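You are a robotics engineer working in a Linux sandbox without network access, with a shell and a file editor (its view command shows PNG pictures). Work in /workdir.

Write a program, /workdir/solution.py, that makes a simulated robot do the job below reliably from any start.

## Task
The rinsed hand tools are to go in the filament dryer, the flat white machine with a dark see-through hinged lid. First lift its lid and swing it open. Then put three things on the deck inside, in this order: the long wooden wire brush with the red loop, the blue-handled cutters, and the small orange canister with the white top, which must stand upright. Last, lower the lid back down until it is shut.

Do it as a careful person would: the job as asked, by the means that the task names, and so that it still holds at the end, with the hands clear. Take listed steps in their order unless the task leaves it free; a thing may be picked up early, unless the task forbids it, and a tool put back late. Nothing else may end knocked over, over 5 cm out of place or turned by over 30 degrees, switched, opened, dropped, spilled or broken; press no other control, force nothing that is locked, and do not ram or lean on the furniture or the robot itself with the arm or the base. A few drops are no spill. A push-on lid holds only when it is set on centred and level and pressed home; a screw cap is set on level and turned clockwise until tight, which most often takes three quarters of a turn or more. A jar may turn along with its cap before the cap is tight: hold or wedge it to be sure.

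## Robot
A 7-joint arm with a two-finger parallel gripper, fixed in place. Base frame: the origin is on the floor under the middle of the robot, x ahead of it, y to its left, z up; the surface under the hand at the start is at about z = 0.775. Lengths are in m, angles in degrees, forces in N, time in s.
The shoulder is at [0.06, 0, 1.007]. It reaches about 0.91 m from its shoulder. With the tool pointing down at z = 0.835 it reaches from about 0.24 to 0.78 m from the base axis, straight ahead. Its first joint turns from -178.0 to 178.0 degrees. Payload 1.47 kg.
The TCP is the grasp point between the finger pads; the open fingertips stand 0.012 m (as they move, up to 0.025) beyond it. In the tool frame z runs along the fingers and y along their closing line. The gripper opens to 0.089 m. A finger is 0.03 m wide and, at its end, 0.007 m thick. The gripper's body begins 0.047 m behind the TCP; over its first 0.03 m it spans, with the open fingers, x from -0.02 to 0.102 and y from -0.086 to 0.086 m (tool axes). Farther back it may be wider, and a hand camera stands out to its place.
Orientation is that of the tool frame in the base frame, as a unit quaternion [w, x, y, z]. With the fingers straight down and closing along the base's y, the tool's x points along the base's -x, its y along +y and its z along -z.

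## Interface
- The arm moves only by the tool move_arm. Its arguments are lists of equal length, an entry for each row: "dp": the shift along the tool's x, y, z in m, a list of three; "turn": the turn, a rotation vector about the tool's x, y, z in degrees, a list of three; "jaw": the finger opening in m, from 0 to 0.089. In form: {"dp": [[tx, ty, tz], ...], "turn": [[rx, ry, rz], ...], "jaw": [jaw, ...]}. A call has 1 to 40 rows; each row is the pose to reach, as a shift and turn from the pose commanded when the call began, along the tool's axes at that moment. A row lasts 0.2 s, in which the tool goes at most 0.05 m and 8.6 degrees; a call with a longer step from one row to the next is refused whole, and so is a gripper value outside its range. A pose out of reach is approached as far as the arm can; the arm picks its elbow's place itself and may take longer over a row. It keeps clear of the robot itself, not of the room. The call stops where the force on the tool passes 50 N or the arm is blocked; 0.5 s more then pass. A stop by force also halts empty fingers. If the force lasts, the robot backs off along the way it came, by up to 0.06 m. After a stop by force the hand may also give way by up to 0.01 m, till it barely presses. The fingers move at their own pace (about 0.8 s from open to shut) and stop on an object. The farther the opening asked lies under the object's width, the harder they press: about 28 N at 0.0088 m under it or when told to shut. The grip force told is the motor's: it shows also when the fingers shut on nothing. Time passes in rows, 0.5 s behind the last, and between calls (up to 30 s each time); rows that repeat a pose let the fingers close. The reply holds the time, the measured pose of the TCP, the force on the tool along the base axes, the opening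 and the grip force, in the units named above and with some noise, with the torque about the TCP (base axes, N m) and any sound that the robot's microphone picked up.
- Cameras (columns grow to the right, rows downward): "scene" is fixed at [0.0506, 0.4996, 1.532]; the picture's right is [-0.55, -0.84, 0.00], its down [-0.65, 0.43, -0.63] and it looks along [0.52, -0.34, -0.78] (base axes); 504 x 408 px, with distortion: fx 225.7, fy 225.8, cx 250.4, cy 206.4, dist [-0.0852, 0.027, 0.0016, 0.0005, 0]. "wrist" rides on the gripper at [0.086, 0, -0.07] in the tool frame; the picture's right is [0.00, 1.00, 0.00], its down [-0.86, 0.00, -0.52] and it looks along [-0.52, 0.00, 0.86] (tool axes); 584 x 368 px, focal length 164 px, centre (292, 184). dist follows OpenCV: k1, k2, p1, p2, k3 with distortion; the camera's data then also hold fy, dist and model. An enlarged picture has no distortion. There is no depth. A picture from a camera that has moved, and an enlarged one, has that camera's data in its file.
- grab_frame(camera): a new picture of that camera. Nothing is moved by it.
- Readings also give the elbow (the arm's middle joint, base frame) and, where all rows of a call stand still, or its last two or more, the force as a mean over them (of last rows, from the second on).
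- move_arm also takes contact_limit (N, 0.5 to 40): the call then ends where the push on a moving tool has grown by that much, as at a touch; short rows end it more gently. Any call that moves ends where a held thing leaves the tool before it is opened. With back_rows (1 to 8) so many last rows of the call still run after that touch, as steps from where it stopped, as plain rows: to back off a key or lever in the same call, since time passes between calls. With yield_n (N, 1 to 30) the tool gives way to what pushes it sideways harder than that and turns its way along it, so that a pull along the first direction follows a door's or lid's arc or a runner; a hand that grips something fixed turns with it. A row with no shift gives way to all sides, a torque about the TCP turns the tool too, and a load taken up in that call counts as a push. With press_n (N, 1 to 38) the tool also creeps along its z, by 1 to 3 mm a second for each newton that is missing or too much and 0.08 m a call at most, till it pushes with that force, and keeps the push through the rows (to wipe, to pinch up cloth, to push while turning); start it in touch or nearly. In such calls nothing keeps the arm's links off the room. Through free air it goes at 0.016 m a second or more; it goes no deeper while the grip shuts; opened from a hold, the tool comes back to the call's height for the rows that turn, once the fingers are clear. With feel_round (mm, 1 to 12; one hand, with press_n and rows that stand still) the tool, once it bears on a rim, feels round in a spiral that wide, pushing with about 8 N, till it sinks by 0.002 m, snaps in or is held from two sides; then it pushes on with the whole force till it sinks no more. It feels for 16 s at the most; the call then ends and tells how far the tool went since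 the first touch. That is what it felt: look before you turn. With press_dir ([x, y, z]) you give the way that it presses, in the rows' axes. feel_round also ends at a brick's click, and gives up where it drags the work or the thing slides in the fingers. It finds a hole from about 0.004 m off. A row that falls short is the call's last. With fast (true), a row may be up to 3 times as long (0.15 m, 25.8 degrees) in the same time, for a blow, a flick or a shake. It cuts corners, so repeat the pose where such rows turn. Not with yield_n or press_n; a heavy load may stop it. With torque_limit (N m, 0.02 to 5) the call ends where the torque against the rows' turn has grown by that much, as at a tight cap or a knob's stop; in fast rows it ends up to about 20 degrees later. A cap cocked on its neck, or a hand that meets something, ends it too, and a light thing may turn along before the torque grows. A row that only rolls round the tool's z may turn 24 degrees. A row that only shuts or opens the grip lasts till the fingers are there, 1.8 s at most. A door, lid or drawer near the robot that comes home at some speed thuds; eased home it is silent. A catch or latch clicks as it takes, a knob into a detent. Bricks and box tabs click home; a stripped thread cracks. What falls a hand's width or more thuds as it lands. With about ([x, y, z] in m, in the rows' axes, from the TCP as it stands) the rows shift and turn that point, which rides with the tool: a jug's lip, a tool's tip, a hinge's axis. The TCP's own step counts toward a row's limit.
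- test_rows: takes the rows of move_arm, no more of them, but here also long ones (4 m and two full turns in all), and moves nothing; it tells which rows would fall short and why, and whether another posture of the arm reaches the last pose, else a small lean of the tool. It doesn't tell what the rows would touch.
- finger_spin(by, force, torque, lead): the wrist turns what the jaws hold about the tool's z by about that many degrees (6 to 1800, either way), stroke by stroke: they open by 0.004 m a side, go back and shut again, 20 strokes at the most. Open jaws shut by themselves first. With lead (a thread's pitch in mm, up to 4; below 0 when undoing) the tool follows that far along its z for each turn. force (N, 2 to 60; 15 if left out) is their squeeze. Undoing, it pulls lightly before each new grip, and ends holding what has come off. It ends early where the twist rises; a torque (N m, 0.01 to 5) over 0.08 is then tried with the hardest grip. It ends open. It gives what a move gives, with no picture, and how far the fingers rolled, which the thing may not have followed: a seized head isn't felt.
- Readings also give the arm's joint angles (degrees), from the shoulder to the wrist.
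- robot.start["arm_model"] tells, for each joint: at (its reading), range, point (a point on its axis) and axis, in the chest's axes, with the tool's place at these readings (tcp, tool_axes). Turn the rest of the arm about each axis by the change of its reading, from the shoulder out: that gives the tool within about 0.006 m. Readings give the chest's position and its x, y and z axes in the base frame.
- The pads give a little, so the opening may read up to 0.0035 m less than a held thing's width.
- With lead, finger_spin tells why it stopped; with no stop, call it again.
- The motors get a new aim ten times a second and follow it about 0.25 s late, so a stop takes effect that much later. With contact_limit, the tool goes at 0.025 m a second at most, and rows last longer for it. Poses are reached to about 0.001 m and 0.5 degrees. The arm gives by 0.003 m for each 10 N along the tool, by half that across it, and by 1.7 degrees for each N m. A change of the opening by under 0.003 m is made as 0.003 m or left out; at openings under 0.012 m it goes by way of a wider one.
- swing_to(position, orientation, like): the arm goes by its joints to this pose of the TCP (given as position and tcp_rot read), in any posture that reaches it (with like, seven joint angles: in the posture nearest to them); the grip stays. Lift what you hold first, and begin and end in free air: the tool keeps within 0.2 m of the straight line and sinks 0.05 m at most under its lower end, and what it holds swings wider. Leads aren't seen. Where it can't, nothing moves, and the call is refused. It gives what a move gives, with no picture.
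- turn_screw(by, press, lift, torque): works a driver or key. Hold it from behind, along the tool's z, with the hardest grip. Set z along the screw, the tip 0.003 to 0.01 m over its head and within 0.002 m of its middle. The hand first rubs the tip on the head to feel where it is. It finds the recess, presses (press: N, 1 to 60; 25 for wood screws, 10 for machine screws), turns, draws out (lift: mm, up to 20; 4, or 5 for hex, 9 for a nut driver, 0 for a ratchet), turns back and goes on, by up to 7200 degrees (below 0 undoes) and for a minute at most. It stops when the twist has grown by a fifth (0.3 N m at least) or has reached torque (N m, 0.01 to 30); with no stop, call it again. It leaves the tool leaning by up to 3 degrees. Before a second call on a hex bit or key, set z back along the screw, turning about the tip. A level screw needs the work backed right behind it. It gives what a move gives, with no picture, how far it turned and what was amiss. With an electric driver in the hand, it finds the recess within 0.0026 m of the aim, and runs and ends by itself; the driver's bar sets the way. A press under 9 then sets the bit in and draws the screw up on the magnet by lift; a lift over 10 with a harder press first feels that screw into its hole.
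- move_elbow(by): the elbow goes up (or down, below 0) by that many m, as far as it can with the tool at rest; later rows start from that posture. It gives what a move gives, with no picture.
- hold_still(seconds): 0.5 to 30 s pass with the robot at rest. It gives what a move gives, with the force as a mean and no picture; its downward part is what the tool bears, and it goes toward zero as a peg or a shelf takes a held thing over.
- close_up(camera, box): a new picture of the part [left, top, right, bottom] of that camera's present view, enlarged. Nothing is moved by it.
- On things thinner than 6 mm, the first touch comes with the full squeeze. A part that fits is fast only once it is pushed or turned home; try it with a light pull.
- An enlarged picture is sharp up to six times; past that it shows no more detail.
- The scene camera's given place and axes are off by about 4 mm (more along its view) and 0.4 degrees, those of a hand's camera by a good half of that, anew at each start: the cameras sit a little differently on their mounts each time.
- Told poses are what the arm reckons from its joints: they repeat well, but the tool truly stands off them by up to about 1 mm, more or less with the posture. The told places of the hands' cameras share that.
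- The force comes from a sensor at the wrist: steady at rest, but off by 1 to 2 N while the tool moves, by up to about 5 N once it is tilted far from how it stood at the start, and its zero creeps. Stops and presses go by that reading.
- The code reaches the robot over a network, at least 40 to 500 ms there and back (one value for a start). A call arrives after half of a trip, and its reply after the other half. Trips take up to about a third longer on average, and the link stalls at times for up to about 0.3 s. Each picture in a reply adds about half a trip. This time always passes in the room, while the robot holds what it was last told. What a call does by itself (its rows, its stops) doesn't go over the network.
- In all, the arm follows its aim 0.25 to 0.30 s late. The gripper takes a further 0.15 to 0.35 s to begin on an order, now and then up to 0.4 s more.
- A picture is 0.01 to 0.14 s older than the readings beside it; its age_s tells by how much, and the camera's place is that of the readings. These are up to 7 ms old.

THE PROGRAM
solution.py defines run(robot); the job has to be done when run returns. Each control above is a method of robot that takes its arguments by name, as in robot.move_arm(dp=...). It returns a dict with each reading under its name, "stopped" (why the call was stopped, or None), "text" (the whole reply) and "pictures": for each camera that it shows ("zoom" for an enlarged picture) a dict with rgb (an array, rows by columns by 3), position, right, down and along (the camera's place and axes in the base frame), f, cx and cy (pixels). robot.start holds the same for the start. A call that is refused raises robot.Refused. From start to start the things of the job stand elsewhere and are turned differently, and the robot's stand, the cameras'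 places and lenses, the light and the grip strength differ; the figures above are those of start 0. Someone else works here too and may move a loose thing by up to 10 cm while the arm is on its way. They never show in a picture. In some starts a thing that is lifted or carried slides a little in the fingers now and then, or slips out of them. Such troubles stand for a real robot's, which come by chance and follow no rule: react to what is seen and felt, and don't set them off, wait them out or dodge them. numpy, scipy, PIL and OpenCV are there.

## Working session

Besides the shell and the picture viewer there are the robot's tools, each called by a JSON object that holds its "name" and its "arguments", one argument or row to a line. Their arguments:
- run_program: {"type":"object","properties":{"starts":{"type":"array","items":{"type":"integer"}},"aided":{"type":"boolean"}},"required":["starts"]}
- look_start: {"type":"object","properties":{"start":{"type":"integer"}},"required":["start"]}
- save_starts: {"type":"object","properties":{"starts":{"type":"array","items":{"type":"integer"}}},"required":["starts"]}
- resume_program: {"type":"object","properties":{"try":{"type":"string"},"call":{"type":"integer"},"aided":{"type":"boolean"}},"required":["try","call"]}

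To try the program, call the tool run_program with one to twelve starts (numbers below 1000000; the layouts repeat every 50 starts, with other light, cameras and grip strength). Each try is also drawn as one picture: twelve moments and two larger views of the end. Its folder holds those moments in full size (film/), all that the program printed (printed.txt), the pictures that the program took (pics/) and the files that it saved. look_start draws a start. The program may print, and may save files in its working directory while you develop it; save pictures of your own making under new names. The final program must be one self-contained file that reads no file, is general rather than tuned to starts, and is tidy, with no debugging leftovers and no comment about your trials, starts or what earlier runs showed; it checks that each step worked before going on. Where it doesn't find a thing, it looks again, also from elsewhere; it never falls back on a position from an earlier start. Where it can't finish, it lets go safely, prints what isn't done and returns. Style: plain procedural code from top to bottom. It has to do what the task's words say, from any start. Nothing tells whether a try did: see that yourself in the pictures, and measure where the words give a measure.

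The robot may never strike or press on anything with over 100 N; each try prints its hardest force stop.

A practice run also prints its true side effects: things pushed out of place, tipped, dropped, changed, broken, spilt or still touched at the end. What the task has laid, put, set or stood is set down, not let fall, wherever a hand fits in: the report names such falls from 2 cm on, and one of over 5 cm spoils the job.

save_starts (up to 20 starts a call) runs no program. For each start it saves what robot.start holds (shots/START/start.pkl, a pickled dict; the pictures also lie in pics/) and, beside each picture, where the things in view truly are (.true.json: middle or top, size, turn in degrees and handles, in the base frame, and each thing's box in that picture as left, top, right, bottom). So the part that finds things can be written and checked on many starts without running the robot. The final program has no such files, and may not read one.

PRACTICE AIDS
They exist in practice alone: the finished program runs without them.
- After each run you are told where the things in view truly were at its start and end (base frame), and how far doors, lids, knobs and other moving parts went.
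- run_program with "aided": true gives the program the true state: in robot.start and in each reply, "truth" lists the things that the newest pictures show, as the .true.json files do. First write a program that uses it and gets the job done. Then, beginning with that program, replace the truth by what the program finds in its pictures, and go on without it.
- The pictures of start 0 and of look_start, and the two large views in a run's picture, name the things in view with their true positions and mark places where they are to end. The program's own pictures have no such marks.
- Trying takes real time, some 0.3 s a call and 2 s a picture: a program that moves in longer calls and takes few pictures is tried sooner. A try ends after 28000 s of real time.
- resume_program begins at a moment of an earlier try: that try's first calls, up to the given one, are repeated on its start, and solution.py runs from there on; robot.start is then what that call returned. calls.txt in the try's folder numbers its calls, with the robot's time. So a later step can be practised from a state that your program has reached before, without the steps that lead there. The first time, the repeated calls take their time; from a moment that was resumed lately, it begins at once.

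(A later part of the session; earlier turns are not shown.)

```bash
cd /workdir && sed -n 1,520p final.py
```

```text
"""Open the filament dryer, lay the brush, the cutters and the canister on its deck, shut it.

The wrist camera finds everything by fitting colour patterns of the known shapes to its pictures.
Each reach is chosen among many grips and elbow postures by its clearance in a model of the arm and
the room. The lid is swung by its handle along the hinge's arc. The things are set down by touch and
then looked at, and one that has slipped or been moved is sought and taken again.

Lengths are in m and angles in degrees. A pose is a point p and a matrix R whose columns are axes.
A ball is a row x, y, z, radius. The record "job" (see begin) holds all that is known so far.
"""
from copy import copy
from itertools import product, takewhile
from types import SimpleNamespace

import cv2
import numpy as np
from scipy.spatial import KDTree
from scipy.spatial.transform import Rotation

X, Y, UP = np.eye(3)
BENCH = 0.775                           # height of the bench top
JAW_OPEN = 0.089
STRETCHED = 27.0                        # elbow angle at which the arm is as good as straight
SWIVELS = (-80, -60, -40, -20, 0, 25)   # third-joint angles that are tried for each pose
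CAMERA = np.array([0.086, 0, -0.07])    # wrist camera in the tool frame
POLE = (-0.1, 0.165)                    # the scene camera's pole on the robot's stand

# The dryer's own frame lies on the hinge: x towards the handle, y along the hinge, z up.
HINGE_HEIGHT = 0.052
HANDLE = np.array([0.285, 0, 0.06])
DECK = np.array([0.13, 0, 0.003])       # middle of the deck's top
INSIDE = 0.117                          # half the room inside the lid's walls
LID_SHUT = 1.2                          # how closely the lid's angle is known from the hand's place
LID_OPEN = 88.0
LID_SUNK = 76.0                         # as far as the open lid sinks back when the deck is loaded
LID_LEANING = 83.0                      # where the open jaws find the handle anywhere between the two

# Colours by hue, the hue's tolerance, least saturation and least brightness.
HUES = {"red": (0, 13, 0.45, 0.25), "orange": (30, 9, 0.76, 0.35), "wood": (34, 12, 0.22, 0.45),
        "brass": (43, 7, 0.6, 0.2), "yellow": (54, 9, 0.52, 0.25),
        "green": (140, 35, 0.38, 0.2), "blue": (220, 16, 0.42, 0.35)}
WOOD = np.array([0.86, 0.715, 0.53])    # the bench top's colour in neutral light
FOUND = 0.6                             # least likeness at which a thing counts as seen
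CLEAR = 0.7                             # likeness from which no better sighting is sought
UNKNOWN = 0.25                          # how well a hidden point counts as fitting any colour


class Unfinished(Exception):
    """A step that could not be done."""


# ---------------------------------------------------------------- geometry

def turn(axis, degrees):
    """Rotation matrix about an axis; an array of angles gives a stack of matrices."""
    return turn_by(np.multiply.outer(degrees, axis))


def heading(yaw):
    return np.array([np.cos(np.radians(yaw)), np.sin(np.radians(yaw)), 0.0])


def yaw_of(R):
    return np.degrees(np.arctan2(R[1, 0], R[0, 0]))


def wrap(degrees):
    return (degrees + 180) % 360 - 180


def rotation_vector(R):
    """The turn that R makes, as its axis times its angle in radians."""
    return Rotation.from_matrix(R).as_rotvec()


def turn_by(vector):
    """Rotation matrix of an axis times an angle; rows of vectors give a stack of matrices."""
    return Rotation.from_rotvec(vector, degrees=True).as_matrix()


def hand_axes(yaw, lean=0.0, roll=0.0):
    """Tool axes: pointing down with the camera towards yaw, then tipped towards the camera's
    side by lean (about the closing line), then rolled about the level line of yaw."""
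    return turn(UP, yaw) @ turn(X, roll) @ turn(Y, -lean) @ np.diag([1.0, -1.0, -1.0])


# ---------------------------------------------------------------- arm model

def load_arm(start):
    model, chest = start["arm_model"], np.array(start["chest position"])
    axes = np.array(model["axis"])
    axes /= np.linalg.norm(axes, axis=1, keepdims=True)
    cross = np.cross(np.eye(3), axes[:, None])
    low, high = np.array(model["range"]).T
    return SimpleNamespace(at=np.array(model["at"]), low=low, high=high, axes=axes, cross=cross,
                           points=np.array(model["point"]) + chest, tcp=np.array(model["tcp"]) + chest,
                           tool=Rotation.from_matrix(np.array(model["tool_axes"]).T).as_matrix())


def forward(arm, q):
    """TCP, tool axes, joint points and joint axes for each row of joint angles."""
    angle = np.radians(np.atleast_2d(q) - arm.at)[:, :, None, None]
    turns = np.eye(3) + np.sin(angle) * arm.cross + (1 - np.cos(angle)) * (arm.cross @ arm.cross)
    R, shift = np.tile(np.eye(3), (len(angle), 1, 1)), np.zeros((len(angle), 3))
    points, axes = [], []
    for j in range(7):
        points.append(R @ arm.points[j] + shift)
        axes.append(R @ arm.axes[j])
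        R = R @ turns[:, j]
        shift = points[-1] - R @ arm.points[j]
    return R @ arm.tcp + shift, R @ arm.tool, np.stack(points, 1), np.stack(axes, 1)


def inverse(arm, p, R, q, rounds, keep_swivel=False):
    """Joint angles for the poses by least joint motion from q (as the robot follows rows), and
    which of them are reached. With keep_swivel the third joint, which swings the elbow, stays."""
    q = np.array(q, float)
    for _ in range(rounds):
        tcp, tool, points, axes = forward(arm, q)
        error = np.hstack([p - tcp, 0.3 * rotation_vector(R @ tool.transpose(0, 2, 1))])
        J = np.concatenate([np.cross(axes, tcp[:, None] - points), 0.3 * axes], 2)
        if keep_swivel:
            J[:, 2] = 0
        step = (J @ np.linalg.solve(J.transpose(0, 2, 1) @ J + 5e-5 * np.eye(6), error[..., None]))[..., 0]
        q += np.degrees(step * np.minimum(1, 0.4 / (np.abs(step).max(1, keepdims=True) + 1e-9)))
        q[:, 3] = np.maximum(q[:, 3], STRETCHED)
    return q, np.linalg.norm(error, axis=1) < 5e-4


def postures(arm, p, R, swivel):
    """Joint angles for the poses with the third joint at swivel, and which of them are reached."""
    offset = p - arm.points[0]
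    bearing = np.degrees(np.arctan2(offset[:, 1], offset[:, 0]))
    hand_yaw = np.degrees(np.arctan2(R[:, 0, 1], -R[:, 1, 1]))
    q = np.zeros((len(p), 7))
    q[:] = 0, 35, 0, 80, 0, 70, 0
    q[:, 0], q[:, 2], q[:, 4], q[:, 6] = bearing - 0.7 * swivel, swivel, -0.5 * swivel, bearing - hand_yaw
    q, reached = inverse(arm, p, R, q, 14, keep_swivel=True)
    q[:, 6] = wrap(q[:, 6])
    return q, reached


def joint_room(arm, q):
    """Degrees left to the nearest joint stop or to the stretched elbow."""
    return np.minimum(np.minimum(q - arm.low, arm.high - q).min(1), 1.3 * (q[:, 3] - STRETCHED))


def arm_balls(arm, q):
    """Centres and radii of balls that cover the links, for each row of joint angles."""
    _, _, points, axes = forward(arm, q)
    shoulder, elbow, wrist = points[:, 1], points[:, 3], points[:, 4]
    forearm = wrist - 0.255 * axes[:, 4]
    balls = [(shoulder + a * axes[:, 2] + b * axes[:, 1], 0.056)
             for a, b in ((0, 0.08), (0.07, 0.07), (0.13, 0.03), (0.18, 0), (0.225, 0))]
    balls += [(elbow + b * axes[:, 3], 0.048) for b in (-0.09, -0.055, -0.015, 0.025)]
    balls += [(forearm + b * axes[:, 3], 0.048) for b in (-0.085, -0.045, 0)]
    balls += [((elbow + forearm) / 2 - 0.095 * axes[:, 3], 0.045)]
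    balls += [(wrist - a * axes[:, 4] + b * axes[:, 5], 0.047) for a, b in
              ((0.2, 0), (0.15, 0), (0.1, -0.02), (0.05, -0.04), (0, -0.045), (0, 0), (0, 0.03))]
    return np.stack([b[0] for b in balls], 1), np.array([b[1] for b in balls])


def hand_balls(jaw):
    """Balls in the tool frame that cover the hand down to the finger roots."""
    balls = [(0, 0, -0.25, 0.045), (0, 0, -0.21, 0.045), (0, 0, -0.17, 0.045),
             (0.09, 0, -0.078, 0.024), (0.06, 0, -0.115, 0.016), (-0.042, 0, -0.105, 0.024)]
    for side in (-1, 1):
        balls += [(0, side * y, z, radius) for y, z, radius in
                  ((0.014, -0.13, 0.038), (0.026, -0.1, 0.03), (0.028, -0.072, 0.026),
                   (0.028 + jaw / 2, -0.056, 0.016), (0.009 + jaw / 2, -0.032, 0.012))]
    return np.array(balls)


def finger_tip(jaw):
    """How far the fingertips stand beyond the TCP at an opening."""
    return 0.0255 - 2.7 * (jaw - 0.019) ** 2


def finger_balls(jaw):
    return np.array([(x, side * (jaw / 2 + 0.004), finger_tip(jaw) - back, 0.005)
                     for side in (-1, 1) for x in (-0.011, 0, 0.011) for back in (0.005, 0.02)])


def distance(solid, points):
    """Signed distance of points from a box, or from an upright cylinder (two half sizes)."""
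    local = (points - solid.centre) @ solid.axes
    if len(solid.half) == 2:
        local = np.stack([np.hypot(local[..., 0], local[..., 1]), local[..., 2]], -1)
    outside = np.abs(local) - solid.half
    return np.linalg.norm(np.maximum(outside, 0), axis=-1) + np.minimum(outside.max(-1), 0)


def box(centre, axes, half):
    return SimpleNamespace(centre=np.array(centre), axes=axes, half=np.array(half))


def cylinder(x, y, bottom, radius, height):
    return box([x, y, bottom + height / 2], np.eye(3), [radius, height / 2])


def column(solid):
    """An upright solid with the air above it."""
    return box(solid.centre, solid.axes, np.r_[solid.half[:-1], 1])


def gap(solids, centres, radii):
    """Least gap between the solids and each row of balls."""
    least = np.full(len(centres), 1.0)
    for solid in solids:
        least = np.minimum(least, (distance(solid, centres) - radii).min(1))
    return least


def tool_gap(solids, p, R, balls):
    return gap(solids, p[:, None] + balls[:, :3] @ R.transpose(0, 2, 1), balls[:, 3])


# ---------------------------------------------------------------- what the things look like
# A pattern lists colours, each with a weight (below 0 where the colour must not show) and its
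# points in the thing's own frame.

def chain(points, radius, spacing):
    """Balls along a polyline."""
    points = np.array(points, float)
    along = np.r_[0, np.cumsum(np.linalg.norm(np.diff(points, axis=0), axis=1))]
    steps = np.linspace(0, along[-1], int(along[-1] / spacing) + 2)
    return np.column_stack([np.interp(steps, along, points[:, k]) for k in range(3)] + [0 * steps + radius])


def line(points, z, spacing):
    return chain([(x, y, z) for x, y in points], 0, spacing)[:, :3]


def rings(radii, z, count, x=0.0, y=0.0):
    angles = np.arange(count) * 2 * np.pi / count
    return np.array([(x + r * np.cos(a), y + r * np.sin(a), z) for r in radii for a in angles])


def patch(xs, ys, z):
    return np.array(list(product(xs, ys, [z])), float)


def square(half, z):
    """Points along the four sides of a square, short of its corners."""
    return np.vstack(patch([half], np.linspace(-0.095, 0.095, 7), z) @ turn(UP, [0, 90, 180, 270]))


def dryer_patterns():
    """The dryer with its lid shut and with its lid open, about the middle of the deck's top."""
    across, bar = np.linspace(-0.09, 0.09, 5), np.linspace(-0.04, 0.04, 7)
    grooves = np.linspace(0.059, 0.096, 4)
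    panel = [("green", 0.1, rings([0.003], -0.008, 5, 0.153, 0.098)),
             ("red", 0.1, patch((0.164, 0.168, 0.172), [-0.094], -0.008))]
    lid = [("dark", 0.25, patch(across, across, 0.077)), ("dark", 0.25, square(0.12, 0.077)),
           ("dark", -0.25, square(0.126, 0.077)), ("wood", 0.15, square(0.15, 0.077)),
           ("dark", 0.15, patch((0.152, 0.158), bar, 0.057)), ("dark", -0.15, patch([0.164], bar, 0.057))]
    deck = [("pale", 0.3, square(0.119, 0)), ("pale", -0.2, square(0.127, 0)),
            ("dark", 0.3, rings(grooves, 0, 12)), ("pale", 0.2, rings(grooves + 0.006, 0, 12))]
    return panel + lid, panel + deck


def spool_pattern():
    return [("dark", 0.5, rings([0.008, 0.021], 0.066, 10)), ("dark", -0.3, rings([0.032], 0.066, 16)),
            ("wood", 0.5, rings([0.034, 0.083, 0.093], 0.066, 16))]


def bottle_pattern():
    outline = (0.033, 0.015), (0.034, 0.06), (0.033, 0.1), (0.013, 0.155)
    body = np.vstack([rings([radius], z, 10) for radius, z in outline])
    return [("pale", 1, body), ("pale", -0.6, rings([0.055], 0, 20))]


def brush_patterns():
    """The brush label up, label down (the handle then hides most of the loop), on its bristles and
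    on its back. Its x runs from the tail to the head."""
    outer = line([(-0.091, -0.011), (-0.086, -0.017), (-0.072, -0.019), (-0.056, -0.0156),
                  (-0.047, -0.01)], 0.007, 0.005)
    inner = line([(-0.034, 0.002), (-0.048, 0), (-0.08, -0.0015), (-0.089, -0.004)], 0.008, 0.007)
    around = line([(-0.04, 0.012), (-0.098, 0.008), (-0.098, -0.024), (-0.06, -0.027), (-0.008, -0.004),
                   (-0.008, 0.022), (-0.03, 0.024)], 0.007, 0.012)
    loop, handle = np.vstack([outer, inner]), line([(-0.097, -0.001), (0.01, 0.001), (0.1, -0.002)], 0, 0.012)
    head = np.linspace(0.054, 0.096, 5)
    bristles, back = patch(head, (-0.013, -0.021), 0), handle + 0.008 * Y
    label_up = [
        ("red", 0.2, rings([0.004], 0.009, 6, -0.022, 0.011)), ("red", 0.35, loop), ("red", -0.6, around),
        ("yellow", 0.2, patch((-0.002, 0.012), (-0.002, 0.001, 0.004), 0.006)),
        ("yellow", -0.3, patch((-0.01, 0.005, 0.02), (-0.01, 0.012), 0.006)),
        ("brass", 0.1, bristles), ("wood", 0.15, line([(0.02, 0.001), (0.1, -0.002)], 0.006, 0.012))]
    label_down = [
        ("red", 0.15, rings([0.002], 0.009, 6, -0.022, 0.014)), ("red", 0.25, outer), ("red", -0.6, around),
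        ("brass", 0.3, bristles), ("brass", -0.3, patch((0.035, 0.075, 0.112), (-0.034, 0.002), 0)),
        ("tan", 0.35, handle - 0.006 * UP), ("tan", -0.1, handle + 0.014 * Y)]
    on_bristles = [
        ("red", 0.22, rings([0.002], 0.011, 6, -0.022, 0.011)), ("red", 0.28, loop + 0.002 * UP),
        ("red", -0.6, loop + 0.011 * UP), ("red", -0.6, back - 0.002 * UP),
        ("red", -0.4, patch((-0.008, 0), [0.011], 0.011)), ("yellow", -1, back[8:11]),
        ("tan", 0.4, back), ("tan", -0.15, np.vstack([back + 0.012 * UP, back - 0.012 * UP])),
        ("brass", -0.5, patch(head, [0], -0.02)), ("brass", -0.5, patch(head, [0], 0.02))]
    raised_loop = np.vstack([
        line([(-0.093, 0.001), (-0.092, -0.006), (-0.08, -0.009), (-0.065, -0.005), (-0.05, 0.004)],
             0.017, 0.005),
        line([(-0.085, 0.0065), (-0.06, 0.0085), (-0.036, 0.01)], 0.009, 0.007)])
    as_lying = [
        ("red", 0.18, rings([0.003], 0.005, 6, -0.022, 0.014)), ("red", 0.33, raised_loop),
        ("red", -0.6, around + 0.007 * Y), ("yellow", 0.15, patch((-0.003, 0.003, 0.008), [0.007], 0.003)),
        ("yellow", -0.4, patch((-0.003, 0.003, 0.008), (-0.002, -0.006), 0.01)),
        ("brass", 0.2, patch(np.linspace(0.054, 0.092, 5), (-0.003, -0.007), 0.018)),
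        ("wood", 0.14, line([(-0.04, -0.003), (0.04, -0.002)], 0.008, 0.012))]
    on_back = [(colour, weight, points @ turn(X, -64)) for colour, weight, points in as_lying]
    return label_up, label_down, on_bristles, on_back


def cutters_handle(side):
    curve = (0.019, 0.013), (0, 0.023), (-0.02, 0.0325), (-0.04, 0.0405), (-0.057, 0.046)
    return [(x, side * y, 0) for x, y in curve]


def cutters_pattern():
    handles = np.vstack([chain(cutters_handle(side), 0, 0.009)[:, :3] + 0.003 * UP for side in (1, -1)])
    return [("blue", 0.8, np.vstack([handles - 0.003 * Y, handles + 0.003 * Y])),
            ("blue", -0.6, np.vstack([handles - 0.0095 * Y, handles + 0.0095 * Y])),
            ("dark", 0.2, patch((0.025, 0.029, 0.042, 0.047), (-0.005, 0.005), 0.002))]


def canister_arcs(*heights):
    return np.array([-0.0215 * heading(angle) + z * UP for z in heights for angle in range(-50, 51, 20)])


def canister_patterns():
    """The canister told by its cap (two patterns), by its side (two) and by its base."""
    cap, holes = rings([0.005, 0.0185], 0.026, 12), rings([0.0122], 0.026, 16)
    by_outline = [("white", 0.68, cap), ("white", -1.05, rings([0.027], 0.026, 24)),
                  ("speck", 0.32, holes[::2]), ("speck", -0.7, cap)]
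    by_holes = [("white", 0.35, cap), ("speck", 0.65, holes[::2]), ("speck", -0.5, holes[1::2]),
                ("speck", -0.7, cap)]
    body, bands = canister_arcs(-0.013, -0.004, 0.005), canister_arcs(-0.022, 0.013)
    banded = [("band", -0.6, body), ("white", 0.25, canister_arcs(0.0215)), ("white", -0.2, bands)]
    plain_side = [("band", 0.62, bands), ("dark", -0.4, body), ("orange", 0.15, body), ("wood", 0.08, body)]
    label_side = [("band", 0.82, bands), ("pale", 0.1, body), ("white", -0.2, canister_arcs(-0.034, 0.034))]
    base = rings([0.005, 0.012, 0.0175], -0.026, 12)
    by_base = [("amber", 0.57, base), ("amber", -0.8, rings([0.027], -0.026, 24)), ("speck", -1.2, base),
               ("speck", 0.4, rings([0.0225], -0.026, 24)), ("white", 0.35, rings([0.0215], 0.0215, 24))]
    return [by_outline, by_holes], [banded + plain_side, banded + label_side], [by_base]


# ---------------------------------------------------------------- the things and the room

def resting(patterns, axes, height, grips, is_round=False, righting=None, onward=None):
    """A way for a thing to lie: how it looks, its axes at yaw 0, its origin's height, and its grips.
    A grip is a point (x, y, z), the direction of the part there, how far the pads turn the thing, and
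    a cost. A wrong way up has a way to take it (grip, flip, lean) for righting it, or an onward way
    to set it down that brings it nearer to the right one."""
    return SimpleNamespace(patterns=patterns, axes=axes, height=height, grips=np.array(grips, float),
                           is_round=is_round, righting=righting, onward=onward)


def shape_of(name, balls, rests, jaws, widths, rolls, lean_cost, rightings=np.inf):
    """A kind of thing: the balls that cover it and its ways to lie (the right one first), the openings
    with which to come down on it, the least and most width of a good grip, how the hand may be tilted
    on it, and how many tries it gets at being put the right way up."""
    return SimpleNamespace(name=name, balls=balls, rests=rests, jaws=jaws, widths=widths, rolls=rolls,
                           lean_cost=lean_cost, rightings=rightings)


def brush_shape():
    label_up, label_down, on_bristles, on_back = brush_patterns()
    middle, head = [(0.012, 0, 0, 0, 0, 0), (0.03, 0, 0, 0, 0, 0.4)], (0.078, -0.0085, 0, 0, 0, 2.5)
    balls = np.vstack([chain([(-0.097, 0, 0), (0.099, 0, 0)], 0.008, 0.014),
                       chain([(0.05, -0.017, 0), (0.095, -0.017, 0)], 0.008, 0.014),
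                       chain([(-0.075, -0.011, 0.003), (-0.055, -0.009, 0.003)], 0.007, 0.03)])
    rests = [resting([label_up], np.eye(3), 0.008, middle + [(-0.05, -0.002, 0, 0, -12, 4), head]),
             resting([label_down], turn(X, 168), 0.011, middle + [(-0.05, -0.002, 0, 0, 12, 4), head],
                     righting=(3, 180, 60)),
             resting([on_bristles], turn(X, 90), 0.022, middle + [head],
                     onward=resting([], turn(X, 55), 0.022, [])),
             resting([on_back], turn(X, -64), 0.01, middle, onward=resting([], turn(X, -24), 0.012, []))]
    return shape_of("brush", balls, rests, jaws=(0.046, 0.028), widths=(0.008, 0.038),
                    rolls=range(-10, 11, 5), lean_cost=0.0002, rightings=6)


def cutters_shape():
    balls = np.vstack([chain(cutters_handle(1), 0.005, 0.01), chain(cutters_handle(-1), 0.005, 0.01),
                       chain([(0.03, 0, 0), (0.055, 0, 0)], 0.007, 0.01)])
    grips = [(-0.012, side * 0.03, 0, skew - side * 25.5, skew, abs(skew) / 15)
             for side in (1, -1) for skew in (0, -24, 24)]
    return shape_of("cutters", balls, [resting([cutters_pattern()], np.eye(3), 0.005, grips)],
                    jaws=(0.038, 0.024), widths=(0.005, 0.02), rolls=(-5, 0, 5), lean_cost=0.0006)


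def canister_shape():
    cap, side, base = canister_patterns()
    balls = np.array([(*point, 0.012) for z in (-0.014, 0.014) for point in rings([0.012], z, 6)])
    all_round = [(0, 0, 0.003, yaw, 0, 0) for yaw in range(0, 180, 12)]
    toppled = resting(side, turn(Y, 90), 0.022, [(0, 0, 0, 0, 0, 0), (0, 0, 0, 90, 0, 1)])
    rests = [resting(cap, np.eye(3), 0.026, all_round, is_round=True), toppled,
             resting(base + side, turn(Y, 180), 0.026, all_round, is_round=True, onward=toppled)]
    return shape_of("canister", balls, rests, jaws=(0.08, 0.06), widths=(0.036, 0.056), rolls=(0,),
                    lean_cost=0.0003)


def lying(shape, rest, x, y, floor, yaw):
    """A thing as it lies on a level floor."""
    return SimpleNamespace(shape=shape, rest=rest, floor=floor, yaw=yaw, leans=False, jaw=shape.jaws[0],
                           p=np.array([x, y, floor + rest.height]), R=turn(UP, yaw) @ rest.axes)


def leaning(job, shape, rest, x, y, yaw):
    """A thing as it settles over a place, leaning on what stands there."""
    tilts = grid(range(-48, 49, 4), range(-48, 49, 4), [0]).T
    R = turn(UP, yaw) @ turn_by(tilts) @ rest.axes
    points = shape.balls[:, :3] @ R.transpose(0, 2, 1) + (x, y, 0)
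    bottoms, ground = points[..., 2] - shape.balls[:, 3], np.full(points.shape[:2], BENCH)
    for solid in dryer_solids(job.dryer) + job.spools + thing_solids(job, shape):
        if distance(column(solid), np.array([x, y, 0])) < 0.11:
            top = solid.centre[2] + solid.half[-1]
            ground = np.maximum(ground, top * (distance(column(solid), points) < 0))
    height = (ground - bottoms).max(1)
    best = np.argmin(height + 1e-4 * np.linalg.norm(tilts, axis=1))
    thing = lying(shape, rest, x, y, height[best] + bottoms[best].min(), yaw)
    thing.p[2], thing.R = height[best], R[best]
    floor = deck_middle(job)[2] if over_dryer(job, thing.p) else BENCH
    thing.leans = height[best] > floor + rest.height + 0.012
    return thing


def placed(balls, p, R):
    return np.column_stack([p + balls[:, :3] @ R.T, balls[:, 3]])


def ball_solids(thing):
    return [cylinder(x, y, z - r, r, 2 * r) for x, y, z, r in placed(thing.shape.balls, thing.p, thing.R)]


def lid_axes(dryer, angle):
    return dryer.R @ turn(Y, -np.asarray(angle, float))


def dryer_solids(dryer):
    return [box(dryer.p + dryer.R @ (0.13, 0, -0.027), dryer.R, (0.128, 0.125, 0.025)),
            box(dryer.p + dryer.R @ (0.283, 0, -0.02), dryer.R, (0.027, 0.125, 0.032))]


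def lid_solids(dryer, angle):
    lid = lid_axes(dryer, angle)
    return [box(dryer.p + lid @ (0.13, 0, 0.04), lid, (0.125, 0.124, 0.041)),
            box(dryer.p + lid @ (0.272, 0, 0.06), lid, (0.019, 0.049, 0.006))]


def thing_solids(job, but=None):
    return [solid for thing in job.seen.values() if thing.shape is not but for solid in ball_solids(thing)]


def room(job, lid=None):
    """Everything to keep off, apart from the bench top and the three things. With lid, the lid
    stands at that angle and its handle is left out. The open lid may have sunk back a little."""
    solids = job.stand + job.spools + job.bottles
    if job.dryer is None:
        return solids
    solids = solids + dryer_solids(job.dryer)
    if lid is not None:
        return solids + lid_solids(job.dryer, lid)[:1]
    angles = {job.lid, min(job.lid, max(LID_SUNK, job.lid - job.sunk))}
    return solids + [solid for angle in angles for solid in lid_solids(job.dryer, angle)]


# ---------------------------------------------------------------- moving

def measured(job):
    w, x, y, z = job.reply["tcp_rot"]
    return np.array(job.reply["position"]), Rotation.from_quat([x, y, z, w]).as_matrix()


def note(job, reply, aim=None):
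    """Take in a reply and keep track of the commanded pose. Tells whether the move ran to its end."""
    job.reply, job.q = reply, np.array(reply["joint angles"])
    whole = not reply["stopped"] and not any(key.startswith("out of reach") for key in reply)
    job.p, job.R = aim if whole and aim else measured(job)
    return whole


def glide(job, poses, step=0.03, **options):
    """Move the tool through the poses on straight lines. Tells whether it got to the end."""
    rows, (p0, R0) = [], (job.p, job.R)
    for p, R in poses:
        twist = np.degrees(rotation_vector(R0.T @ R))
        count = int(max(np.linalg.norm(p - p0) / step, np.linalg.norm(twist) / 6)) + 1
        rows += [(p0 + (p - p0) * t, R0 @ turn_by(twist * t)) for t in np.arange(1, count + 1) / count]
        p0, R0 = p, R
    for first in range(0, len(rows), 40):
        part = rows[first:first + 40]
        shifts = [(job.R.T @ (p - job.p)).tolist() for p, _ in part]
        turns = [np.degrees(rotation_vector(job.R.T @ R)).tolist() for _, R in part]
        reply = job.robot.move_arm(dp=shifts, turn=turns, jaw=[job.jaw] * len(part), **options)
        if not note(job, reply, part[-1]):
            return False
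    return True


def set_jaw(job, opening):
    """Open or shut the fingers and give the width at which they stand."""
    job.jaw = float(opening)
    glide(job, [(job.p, job.R)])
    return job.reply["gripper_width"]


def bench_solid():
    return box((0, 0, BENCH - 1), np.eye(3), (5, 5, 1))


def rate_routes(job, q, goal):
    """Cost of coming near things on each route (rows of joint angles), and by how much it comes too
    near at worst. It also costs when the load hangs over the dryer's controls or the spools."""
    flat = np.vstack([job.q, goal, q.reshape(-1, 7)])
    p, R, _, _ = forward(job.arm, flat)
    solids = room(job) + thing_boxes(job) + [bench_solid()]
    balls = np.vstack([hand_balls(job.jaw), finger_balls(job.jaw)[::2], job.load])
    beneath = dryer_solids(job.dryer)[1:] + job.spools if len(job.load) else []
    gaps = np.column_stack([gap(solids, *arm_balls(job.arm, flat)), tool_gap(solids, p, R, balls),
                            tool_gap([column(solid) for solid in beneath], p, R, job.load)])
    wanted = np.minimum((0.035, 0.025, 0.015), gaps[:2].min(0) - 0.002)
```

```bash
cd /workdir && sed -n 520,1040p final.py
```

```text
    wanted = np.minimum((0.035, 0.025, 0.015), gaps[:2].min(0) - 0.002)
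    lack = np.maximum(wanted - gaps[2:], 0).reshape(len(q), -1, 3)
    worst = lack[..., :2].max((1, 2))
    return 2000 * lack.sum((1, 2)) + 20000 * worst, worst


def joint_length(corners):
    return np.linalg.norm(np.diff(corners, axis=1) * (1, 1, 0.7, 1, 0.5, 0.7, 0.2), axis=2).sum(1)


def route(job, goal):
    """Joint waypoints to the goal posture that keep the arm, the hand and its load clear, or None."""
    t = np.linspace(0, 1, 9)[1:, None]
    middle = np.array([job.q + (goal - job.q) / 3, goal - (goal - job.q) / 3])
    spread, random = np.full((2, 7), 14.0), np.random.default_rng(0)
    tries = middle[None]
    for generation in range(9):
        tries = np.clip(tries, job.arm.low + 4, job.arm.high - 4)
        tries[..., 3] = np.maximum(tries[..., 3], STRETCHED + 4)
        corners = np.array([(job.q, *between, goal) for between in tries])
        paths = corners[:, :-1, None] + np.diff(corners, axis=1)[:, :, None] * t
        cost, lack = rate_routes(job, paths, goal)
        order = np.argsort(cost + joint_length(corners))
        best, worst_lack = tries[order[0]], lack[order[0]]
        if worst_lack < 0.001 and (generation == 0 or generation >= 4):
            break
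        if generation:
            middle, spread = tries[order[:12]].mean(0), tries[order[:12]].std(0) + 2
        tries = np.vstack([best[None], middle + spread * random.standard_normal((120, 2, 7))])
    if worst_lack > 0.012:
        return None
    return [*best, goal] if generation else [goal]


def level_route(job, goal):
    """Joint waypoints that carry the load level and low to the goal posture, or None. The line is
    bowed and raised no more than need be, and the hand and the elbow turn early, evenly or late."""
    (p0, p1), (R0, R1), _, _ = forward(job.arm, [job.q, goal])
    axis = np.cross(R0 @ R1[2], UP)
    tilt = np.degrees(np.arccos(np.clip(R0[2] @ R1[2], -1, 1)))
    axis /= np.linalg.norm(axis) + 1e-12
    spin = yaw_of(R1 @ R0.T @ turn(axis, -tilt))
    aside = np.cross(UP, p1 - p0) / (np.linalg.norm((p1 - p0)[:2]) + 1e-9)
    spins, bow, rise, hand_pace, elbow_pace = grid(
        (spin, spin - np.copysign(360, spin)), np.arange(-6, 7) * 0.03, (0, 0.025, 0.06, 0.12),
        (0.6, 1, 2), (0.5, 1, 2, 4))
    q, fit = [np.tile(job.q, (len(spins), 1))], np.ones(len(spins), bool)
    for t in np.linspace(0, 1, 17)[1:]:
        p = p0 + (p1 - p0) * t + np.sin(np.pi * t) * (bow[:, None] * aside + rise[:, None] * UP)
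        R = turn(UP, spins * t ** hand_pace) @ turn(axis, tilt * t ** hand_pace) @ R0
        guess = q[-1].copy()
        guess[:, 2] = job.q[2] + (goal - job.q)[2] * t ** elbow_pace
        posture, reached = inverse(job.arm, p, R, guess, 5, keep_swivel=True)
        fit &= reached & (joint_room(job.arm, posture) > 2)
        q.append(posture)
    fit &= np.abs(q[-1] - goal).max(1) < 5
    if not fit.any():
        return None
    q = np.stack(q, 1)[fit]
    cost, lack = rate_routes(job, q, goal)
    best = np.argmin(cost + joint_length(q) + (500 * np.abs(bow) + 1000 * rise)[fit])
    return list(q[best, 2::2]) if lack[best] < 0.012 else None


def thing_boxes(job, but=None):
    boxes = []
    for thing in job.seen.values():
        if thing.shape is not but:
            balls = thing.shape.balls
            low, high = (balls[:, :3] - balls[:, 3:]).min(0), (balls[:, :3] + balls[:, 3:]).max(0)
            boxes.append(box(thing.p + thing.R @ (low + high) / 2, thing.R, (high - low) / 2))
    return boxes


def travel(job, goal):
    """Swing through free air to a posture, in legs short enough to follow the checked route."""
    corners = (level_route(job, goal) if len(job.load) else None) or route(job, goal)
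    if corners is None:
        return False
    for corner in corners:
        start = job.q
        legs = int(np.abs(corner - start)[:6].max() / 30) + 1
        for t in np.arange(1, legs + 1) / legs:
            q = start + (corner - start) * t
            (p,), (R,), _, _ = forward(job.arm, q)
            x, y, z, w = Rotation.from_matrix(R).as_quat().tolist()
            try:
                reply = job.robot.swing_to(position=p.tolist(), orientation=[w, x, y, z], like=q.tolist())
            except job.robot.Refused:
                return False
            if not note(job, reply, (p, R)):
                return False
    return True


# ---------------------------------------------------------------- choosing among ways to move

def shortfall(value, least, plenty):
    """Cost that grows from 0 at plenty to 1 at least, and is endless below that."""
    return np.where(value < least, np.inf, (np.maximum(plenty - value, 0) / (plenty - least)) ** 2)


def rate(job, stages, swivel):
    """Cost of each way through the stages, and the posture in which it begins. A stage holds the
    poses of all ways, and the solids that the links and the hand must miss there."""
    cost, ways = np.full(len(swivel), np.inf), np.arange(len(swivel))
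    first, reached = postures(job.arm, stages[0].p, stages[0].R, swivel)
    q, worst = first, np.zeros((len(swivel), 3))
    for stage in stages:
        p, R = stage.p[ways], stage.R[ways]
        if stage is not stages[0]:
            q, reached = inverse(job.arm, p, R, q, 6)
        solids = stage.solids + [bench_solid()]
        worst = np.maximum(worst, np.column_stack([
            shortfall(np.where(reached, joint_room(job.arm, q), 0), 4, 25),
            2 * shortfall(gap(solids, *arm_balls(job.arm, q)), 0.012, 0.055),
            2 * shortfall(tool_gap(solids, p, R, hand_balls(stage.jaw)), 0.003, 0.025)]))
        fit = np.isfinite(worst).all(1)
        ways, q, worst = ways[fit], q[fit], worst[fit]
        if not len(ways):
            return cost, first
    cost[ways] = worst.sum(1) + 0.003 * np.abs(swivel[ways])
    return cost, first


def stage(p, R, solids, jaw=JAW_OPEN):
    return SimpleNamespace(p=p + np.zeros((len(R), 3)), R=R, solids=solids, jaw=jaw)


def grid(*choices):
    """All combinations of the choices, as one array for each."""
    return np.array(list(product(*choices)), float).T


def effort(change):
    """Cost of each change of the joint angles."""
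    return np.abs(change) @ (1, 1, 1, 1, 1, 1, 0.5) / 1000


def travel_to_best(job, cost, first):
    """Go to where the cheapest way that has a route begins, and give that way's index."""
    for way in np.argsort(cost)[:4]:
        if np.isfinite(cost[way]) and travel(job, first[way]):
            return way
    return None


def go_and_view(job, target, far, yaws=range(0, 360, 30)):
    """Bring the wrist camera to look down on a point from that far, as squarely as it can."""
    yaw, slant, dip, swivel = grid(yaws, (-30, -15, 0, 15), (5, 20), SWIVELS)
    R = hand_axes(yaw, dip - slant + 10)
    eye = target + far * (turn(UP, yaw) @ turn(Y, slant) @ UP)
    cost, first = rate(job, [stage(eye - R @ CAMERA, R, room(job) + thing_boxes(job))], swivel)
    cost += effort(first - job.q) + 0.02 * np.abs(slant) + 0.01 * dip
    return travel_to_best(job, cost, first) is not None


# ---------------------------------------------------------------- finding patterns in pictures

def ramp(value, low, high):
    return np.clip((value - low) / (high - low), 0, 1)


def colour_maps(rgb):
    """How well each pixel fits each colour (0 to 1), once the light is evened out by the bench's wood."""
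    rgb = rgb.astype(np.float32) / 255
    hue, vivid, light = cv2.split(cv2.cvtColor(rgb, cv2.COLOR_RGB2HSV))
    wood = (np.abs(hue - 34) < 18) & (vivid > 0.18) & (vivid < 0.65) & (light > 0.35) & (light < 0.99)
    if wood.mean() > 0.02:
        rgb *= WOOD / np.median(rgb[wood & (light >= np.median(light[wood]))], axis=0)
    hue, vivid, light = cv2.split(cv2.cvtColor(rgb, cv2.COLOR_RGB2HSV))
    maps = {}
    for name, (middle, width, least, darkest) in HUES.items():
        maps[name] = (ramp(np.abs(wrap(hue - middle)), 1.6 * width, width)
                      * ramp(vivid, least - 0.12, least) * ramp(light, darkest - 0.12, darkest))
    maps["wood"] *= 1 - maps["orange"]
    maps["tan"] = maps["wood"] * ramp(hue * vivid, 14.3, 12.3)
    maps["amber"] = (ramp(vivid - 0.015 * np.abs(hue - 20), 0.32, 0.4) * ramp(hue, 15, 22)
                     * ramp(light, 0.5, 0.7))
    maps["white"] = ramp(vivid, 0.2, 0.1) * ramp(light, 0.58, 0.74)
    maps["pale"] = ramp(vivid, 0.26, 0.16) * ramp(light, 0.35, 0.5)
    maps["dark"] = ramp(light, 0.55, 0.32)
    smooth = cv2.GaussianBlur(light, (3, 3), 0.6)
    maps["speck"] = ramp(cv2.morphologyEx(smooth, cv2.MORPH_BLACKHAT, np.ones((7, 7))), 0.025, 0.08)
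    greenish = ramp(np.abs(hue - 112), 74, 64) * ramp(vivid, 0.12, 0.22)
    maps["band"] = greenish * np.maximum(maps["speck"], maps["dark"])
    return maps


def pixels(view, points):
    """Columns and rows at which points show."""
    right, down, depth = np.moveaxis((points - view.eye) @ view.axes, -1, 0).astype(np.float32)
    scale = view.f / np.maximum(depth, 0.001)
    return view.cx + right * scale, view.cy + down * scale


def take_in(job, picture):
    """A wrist picture as colour maps, in which the hand itself counts as unknown."""
    axes = np.array([picture["right"], picture["down"], picture["along"]]).T
    view = SimpleNamespace(eye=picture["position"] + axes @ job.camera_offset, axes=axes, f=picture["f"],
                           cx=picture["cx"] - 0.5, cy=picture["cy"] - 0.5, maps=colour_maps(picture["rgb"]))
    (p, R), jaw = measured(job), job.reply["gripper_width"]
    body = (0.026, -0.047), (-0.05, -0.04), (0.06, -0.072)
    finger = (0, finger_tip(jaw)), (0.009, finger_tip(jaw)), (-0.002, -0.05), (0.045, -0.05)
    parts = [[(x, y, z) for x, z in body for y in (-0.09, 0.09)]]
    parts += [[(x, side * (jaw / 2 + out), z) for x in (-0.016, 0.016) for out, z in finger]
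              for side in (-1, 1)]
    for part in parts:
        outline = cv2.convexHull(np.column_stack(pixels(view, p + np.array(part) @ R.T)).astype(np.int32))
        for image in view.maps.values():
            cv2.fillConvexPoly(image, outline, UNKNOWN)
    return view


def look(job):
    return take_in(job, job.robot.grab_frame(camera="wrist")["pictures"]["wrist"])


def look_closer(job, view, place):
    """An enlarged picture of the part of the present view that lies round a point."""
    half = np.array([view.cx, view.cy]) / 2.2
    middle = np.clip(pixels(view, place), half, 2 * np.array([view.cx, view.cy]) - half)
    frame = np.r_[middle - half, middle + half].astype(int).tolist()
    return take_in(job, job.robot.close_up(camera="wrist", box=frame)["pictures"]["zoom"])


def sample(view, colour, points):
    return cv2.remap(view.maps[colour], *pixels(view, points), cv2.INTER_LINEAR, borderValue=UNKNOWN)


def likeness(view, pattern, p, R):
    """How well a pattern fits at each pose, about 1 at best."""
    return sum(weight * sample(view, colour, p[:, None] + points @ R.transpose(0, 2, 1)).mean(1)
               for colour, weight, points in pattern)


def scan(view, pattern, axes, middle, reach, cell, yaws):
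    """Try the pattern at each yaw all over a level square. Gives the places tried, and for each
    the best likeness and its yaw."""
    margin = int(max(np.linalg.norm(points, axis=1).max() for _, _, points in pattern) / cell) + 2
    size = 2 * int(reach / cell) + 1
    steps = (np.arange(size + 2 * margin) - size // 2 - margin) * cell
    plane = middle + np.stack([*np.meshgrid(steps, steps, indexing="ij"), np.zeros(2 * steps.shape)], -1)
    layers, scores = {}, np.zeros((len(yaws), size, size), np.float32)
    for score, R in zip(scores, turn(UP, yaws) @ axes):
        for group, (colour, weight, points) in enumerate(pattern):
            for i, j, k in np.rint(points @ R.T / (cell, cell, 2 * cell)).astype(int) + (margin, margin, 0):
                if (group, k) not in layers:
                    layer = cv2.GaussianBlur(sample(view, colour, plane + 2 * cell * k * UP), (3, 3), 0.7)
                    layers[group, k] = layer * (weight / len(points))
                score += layers[group, k][i:i + size, j:j + size]
    return plane[margin:-margin, margin:-margin], scores.max(0), np.asarray(yaws)[scores.argmax(0)]


def refine(view, pattern, p, R, spread):
    """Draw a pose onto the pattern's best fit nearby. The spread says how far to try shifts along
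    and turns about x, y and z."""
    random, spread = np.random.default_rng(0), np.array(spread, float)
    middle, width = np.zeros(6), np.ones(6)
    for _ in range(8):
        tries = middle + width * random.standard_normal((200, 6))
        moves = tries * spread
        score = likeness(view, pattern, p + moves[:, :3], turn_by(moves[:, 3:]) @ R)
        best = tries[np.argsort(-score)[:20]]
        middle, width = best.mean(0), 1.2 * best.std(0) + 0.03
    p, R = p + (middle * spread)[:3], turn_by((middle * spread)[3:]) @ R
    return SimpleNamespace(p=p, R=R, score=likeness(view, pattern, p[None], R[None])[0])


def matches(view, pattern, middle, reach, cell, yaws, allowed=None, axes=np.eye(3), count=4):
    """The best few distinct fits of a pattern at the height of middle and within reach of it."""
    places, score, yaw = scan(view, pattern, axes, middle, reach, cell, yaws)
    if allowed is not None:
        score[~allowed(places)] = -1
    found = []
    while len(found) < count and score.max() > 0:
        best = np.unravel_index(score.argmax(), score.shape)
        spread = (cell, cell, 0, 0, 0, 3)
        found.append(refine(view, pattern, places[best], turn(UP, yaw[best]) @ axes, spread))
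        score[np.linalg.norm(places - places[best], axis=-1) < 8 * cell] = -1
    return sorted(found, key=lambda match: -match.score)


# ---------------------------------------------------------------- looking for the dryer and the things

def deck_middle(job):
    return job.dryer.p + job.dryer.R @ DECK


def from_base(places):
    return np.hypot(places[..., 0], places[..., 1])


def at_height(place, z):
    return np.r_[place[:2], z]


def set_dryer(job, middle, axes):
    job.dryer = SimpleNamespace(p=middle - axes @ DECK, R=axes)


def view_shut_dryer(job, middle, yaws=range(0, 360, 30)):
    """Look straight down on the lid and measure the dryer. Gives the view, if it shows it shut."""
    if not go_and_view(job, middle + 0.08 * UP, 0.3, yaws):
        return None
    view = look(job)
    found = matches(view, dryer_patterns()[0], middle, 0.11, 0.004, range(0, 360, 4), count=2)
    if not found or found[0].score < 0.66:
        return None
    set_dryer(job, found[0].p, found[0].R)
    return view


def align_camera(job, view):
    """The camera sits a little off its told place, so the dryer seems to shift when it is seen
    again with the hand turned round. Correct both the camera's place and the dryer's."""
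    before, axes = deck_middle(job), job.dryer.R
    other = view_shut_dryer(job, before, yaw_of(job.R) + np.arange(120, 241, 30))
    if other is not None:
        job.camera_offset = np.linalg.pinv((other.axes - view.axes)[:2]) @ (before - deck_middle(job))[:2]
        shift = other.axes @ job.camera_offset * (1, 1, 0)
        set_dryer(job, deck_middle(job) + shift, turn(UP, yaw_of(axes @ job.dryer.R.T) / 2) @ job.dryer.R)
        find_obstacles(job, other, before, 0.6)
        note_bare_bench(job, other)


def find_dryer(job, view):
    """Make out the dryer from afar, looking round if need be. Gives a view of it from above."""
    level = (BENCH + HINGE_HEIGHT + DECK[2]) * UP
    for bearing in (0, 50, -50, 100, -100, None):
        guesses = matches(view, dryer_patterns()[0], 0.3 * X + level, 0.7, 0.01, range(0, 360, 10),
                          allowed=lambda places: np.abs(from_base(places) - 0.6) < 0.3, count=3)
        for guess in guesses:
            above = view_shut_dryer(job, guess.p) if guess.score > 0.33 else None
            if above is not None:
                return above
        if bearing is not None and go_and_view(job, 0.5 * heading(bearing) + level, 0.45):
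            view = look(job)
    raise Unfinished("the dryer could not be found")


def find_obstacles(job, view, middle, reach):
    """Note the spools and bottles that stand round a point. Of two sightings the clearer one counts."""
    def free(places):
        return ~over_dryer(job, places, 0.03) & (from_base(places) > 0.25)

    for known, pattern, least, radius, height in ((job.spools, spool_pattern(), 0.8, 0.1, 0.068),
                                                  (job.bottles, bottle_pattern(), 0.72, 0.04, 0.162)):
        for match in matches(view, pattern, at_height(middle, BENCH), reach, 0.006, [0], free, count=10):
            solid = cylinder(*match.p, radius, height)
            solid.clarity = match.score - 0.3 * np.linalg.norm(match.p - view.eye)
            same = [other for other in known if np.linalg.norm(other.centre - solid.centre) < 1.7 * radius]
            if match.score > least and all(other.clarity < solid.clarity for other in same):
                known[:] = [other for other in known if all(other is not old for old in same)] + [solid]


def over_dryer(job, places, margin=0.0):
    low = places * (1, 1, 0) + (BENCH + 0.025) * UP
    return np.minimum(*[distance(solid, low) for solid in dryer_solids(job.dryer)]) < margin


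def fit_leaning(job, view, flat, pattern):
    """The thing that seems to lie flat, taken instead as leaning on what stands there."""
    p, yaw = flat.p, flat.yaw
    for _ in range(4):
        thing = leaning(job, flat.shape, flat.rest, *p[:2], yaw)
        p = view.eye + (p - view.eye) * (thing.p - view.eye)[2] / (p - view.eye)[2]
        match = refine(view, pattern, p, thing.R, (0.004, 0.004, 0, 0, 0, 3))
        p, yaw = match.p, yaw + yaw_of(match.R @ thing.R.T)
    thing.p, thing.R, thing.yaw, thing.score = p, match.R, yaw, (match.score - 0.02) * thing.leans
    return thing


def find(job, view, shape, middle, reach, least=FOUND):
    """The thing as it lies on the bench or on the deck within reach of a point, or None.
    One that has slipped from the hand may lie any way up, or lean on something."""
    def in_obstacle(points):
        return gap(job.spools + job.bottles, points.reshape(-1, 1, 3), 0).reshape(points.shape[:-1]) < 0

    def free(places):
        return over_dryer(job, places) if floor > BENCH else ~over_dryer(job, places) & ~in_obstacle(places)

    found, slipped = [], shape.name in job.slipped
    for rest, floor in product(shape.rests if slipped else shape.rests[:2], (BENCH, deck_middle(job)[2])):
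        level, yaws = at_height(middle, floor + rest.height), range(0, 360, 27 if rest.is_round else 6)
        for pattern in rest.patterns:
            for rank, match in enumerate(matches(view, pattern, level, reach, 0.003, yaws, free, rest.axes)):
                yaw = 0 if rest.is_round else yaw_of(match.R @ rest.axes.T)
                thing = lying(shape, rest, *match.p[:2], floor, yaw)
                thing.score = match.score
                if in_obstacle(placed(shape.balls, thing.p, thing.R)[:, :3]).mean() < 0.45:
                    found.append(thing)
                if slipped and not rest.is_round and rank < 2 and match.score > 0.35:
                    found.append(fit_leaning(job, view, thing, pattern))
    found = [thing for thing in found if thing.score > least]
    return max(found, key=lambda thing: thing.score, default=None)


def same_place(thing, other):
    turned = 0 if thing.rest.is_round else abs(wrap(thing.yaw - other.yaw))
    return thing.rest is other.rest and np.linalg.norm((thing.p - other.p)[:2]) < 0.015 and turned < 8


def remember(job, thing):
    job.seen[thing.shape.name] = thing
    job.last_seen[thing.shape.name] = thing.p


def sight(job, thing):
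    """Find a thing again near where it lay, or else forget where it lay."""
    view = look(job)
    now = find(job, view, thing.shape, thing.p, 0.13, 0.45)
    if now is None or now.score < CLEAR:
        closer = look_closer(job, view, thing.p)
        now = find(job, closer, thing.shape, thing.p, 0.13, now.score if now else 0.45) or now
    if now is not None and (now.score > FOUND or same_place(now, thing)):
        remember(job, now)
        return now
    del job.seen[thing.shape.name]
    return None


def take_stock(job, view, middle, reach):
    """Note the things that show round a point. Of two sightings far apart the clearer one counts."""
    for shape in job.shapes:
        known, thing = job.seen.get(shape.name), find(job, view, shape, middle, reach)
        if thing and (not known or thing.score > known.score or np.linalg.norm(thing.p - known.p) < 0.13):
            remember(job, thing)


def note_bare_bench(job, view):
    """Mark the places on the map of the bench at which its bare wood shows from above."""
    points = job.bench_map[:, None] + rings([0.008, 0.022], 0, 8)
    wood = (sample(view, "wood", points) - sample(view, "pale", points)).mean(1)
    job.bare |= (wood > 0.85) & (from_base(job.bench_map - view.eye) < 0.4)


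def clearly_seen(job, shape):
    return shape.name in job.seen and job.seen[shape.name].score > CLEAR


def overview(job, place, sought):
    """Look down on a part of the bench and note what stands and lies there. Look closer if the
    sought thing doesn't show clearly."""
    place = at_height(place, BENCH)
    if go_and_view(job, place, 0.38):
        view = look(job)
        find_obstacles(job, view, place, 0.4)
        note_bare_bench(job, view)
        take_stock(job, view, place, 0.32)
        if not clearly_seen(job, sought):
            take_stock(job, look_closer(job, view, place), place, 0.25)


def search(job, shape):
    """Look for a thing from above: first where it was last, then all round the dryer."""
    places = [deck_middle(job) + job.dryer.R @ (u, v, 0) for u, v in
              ((0.1, 0.32), (0.1, -0.32), (0.3, 0.1), (-0.05, 0.2), (0.25, 0.45), (0.05, 0), (0.1, 0.6))]
    if shape.name in job.last_seen:
        last = job.last_seen[shape.name]
        places = [last] + sorted(places, key=lambda place: np.linalg.norm(place - last))
    for place in places:
        overview(job, place, shape)
        if clearly_seen(job, shape):
            break
    if shape.name not in job.seen:
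        raise Unfinished(f"the {shape.name} could not be found")


def survey(job):
    """Find the dryer, the three things and what stands near them."""
    first = take_in(job, job.robot.start["pictures"]["wrist"])
    above = find_dryer(job, first)
    for view in (first, above):
        find_obstacles(job, view, deck_middle(job), 0.6)
    note_bare_bench(job, above)
    align_camera(job, above)
    for shape in job.shapes:
        if not clearly_seen(job, shape):
            search(job, shape)
    overview(job, job.seen[job.shapes[0].name].p, job.shapes[0])
    job.home = np.mean([thing.p for thing in job.seen.values()], 0)


def look_at_deck(job):
    """Look into the dryer and note what lies there. Tells whether the deck shows."""
    if not go_and_view(job, deck_middle(job) + job.dryer.R @ (0.02, 0, 0), 0.27):
        return False
    view = look(job)
    deck = refine(view, dryer_patterns()[1], deck_middle(job), job.dryer.R, (0.003, 0.003, 0, 0, 0, 1))
    if deck.score < 0.5:
        return False
    set_dryer(job, deck.p, job.dryer.R)
    job.seen = {name: thing for name, thing in job.seen.items() if not on_deck(thing)}
    take_stock(job, view, deck.p, 0.24)
    return True


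def look_at_lid(job):
    """Let go of, the lid either falls shut or leans open. See which."""
    job.lid, job.sunk = LID_LEANING, LID_LEANING - LID_SUNK
    if view_shut_dryer(job, deck_middle(job)) is not None:
        job.lid = 0.0


def glance_at_deck(job):
    """See, past the held thing, whether what lies on the deck has been moved."""
    view = look(job)
    for thing in list(job.seen.values()):
        now = find(job, view, thing.shape, thing.p, 0.13, 0.8) if on_deck(thing) else None
        if now is not None:
            remember(job, now)


def all_inside(job):
    """Whether the lid shows shut and none of the things lies outside."""
    view = view_shut_dryer(job, deck_middle(job))
    if view is None:
        return False
    job.seen = {}
    take_stock(job, view, deck_middle(job), 0.3)
```

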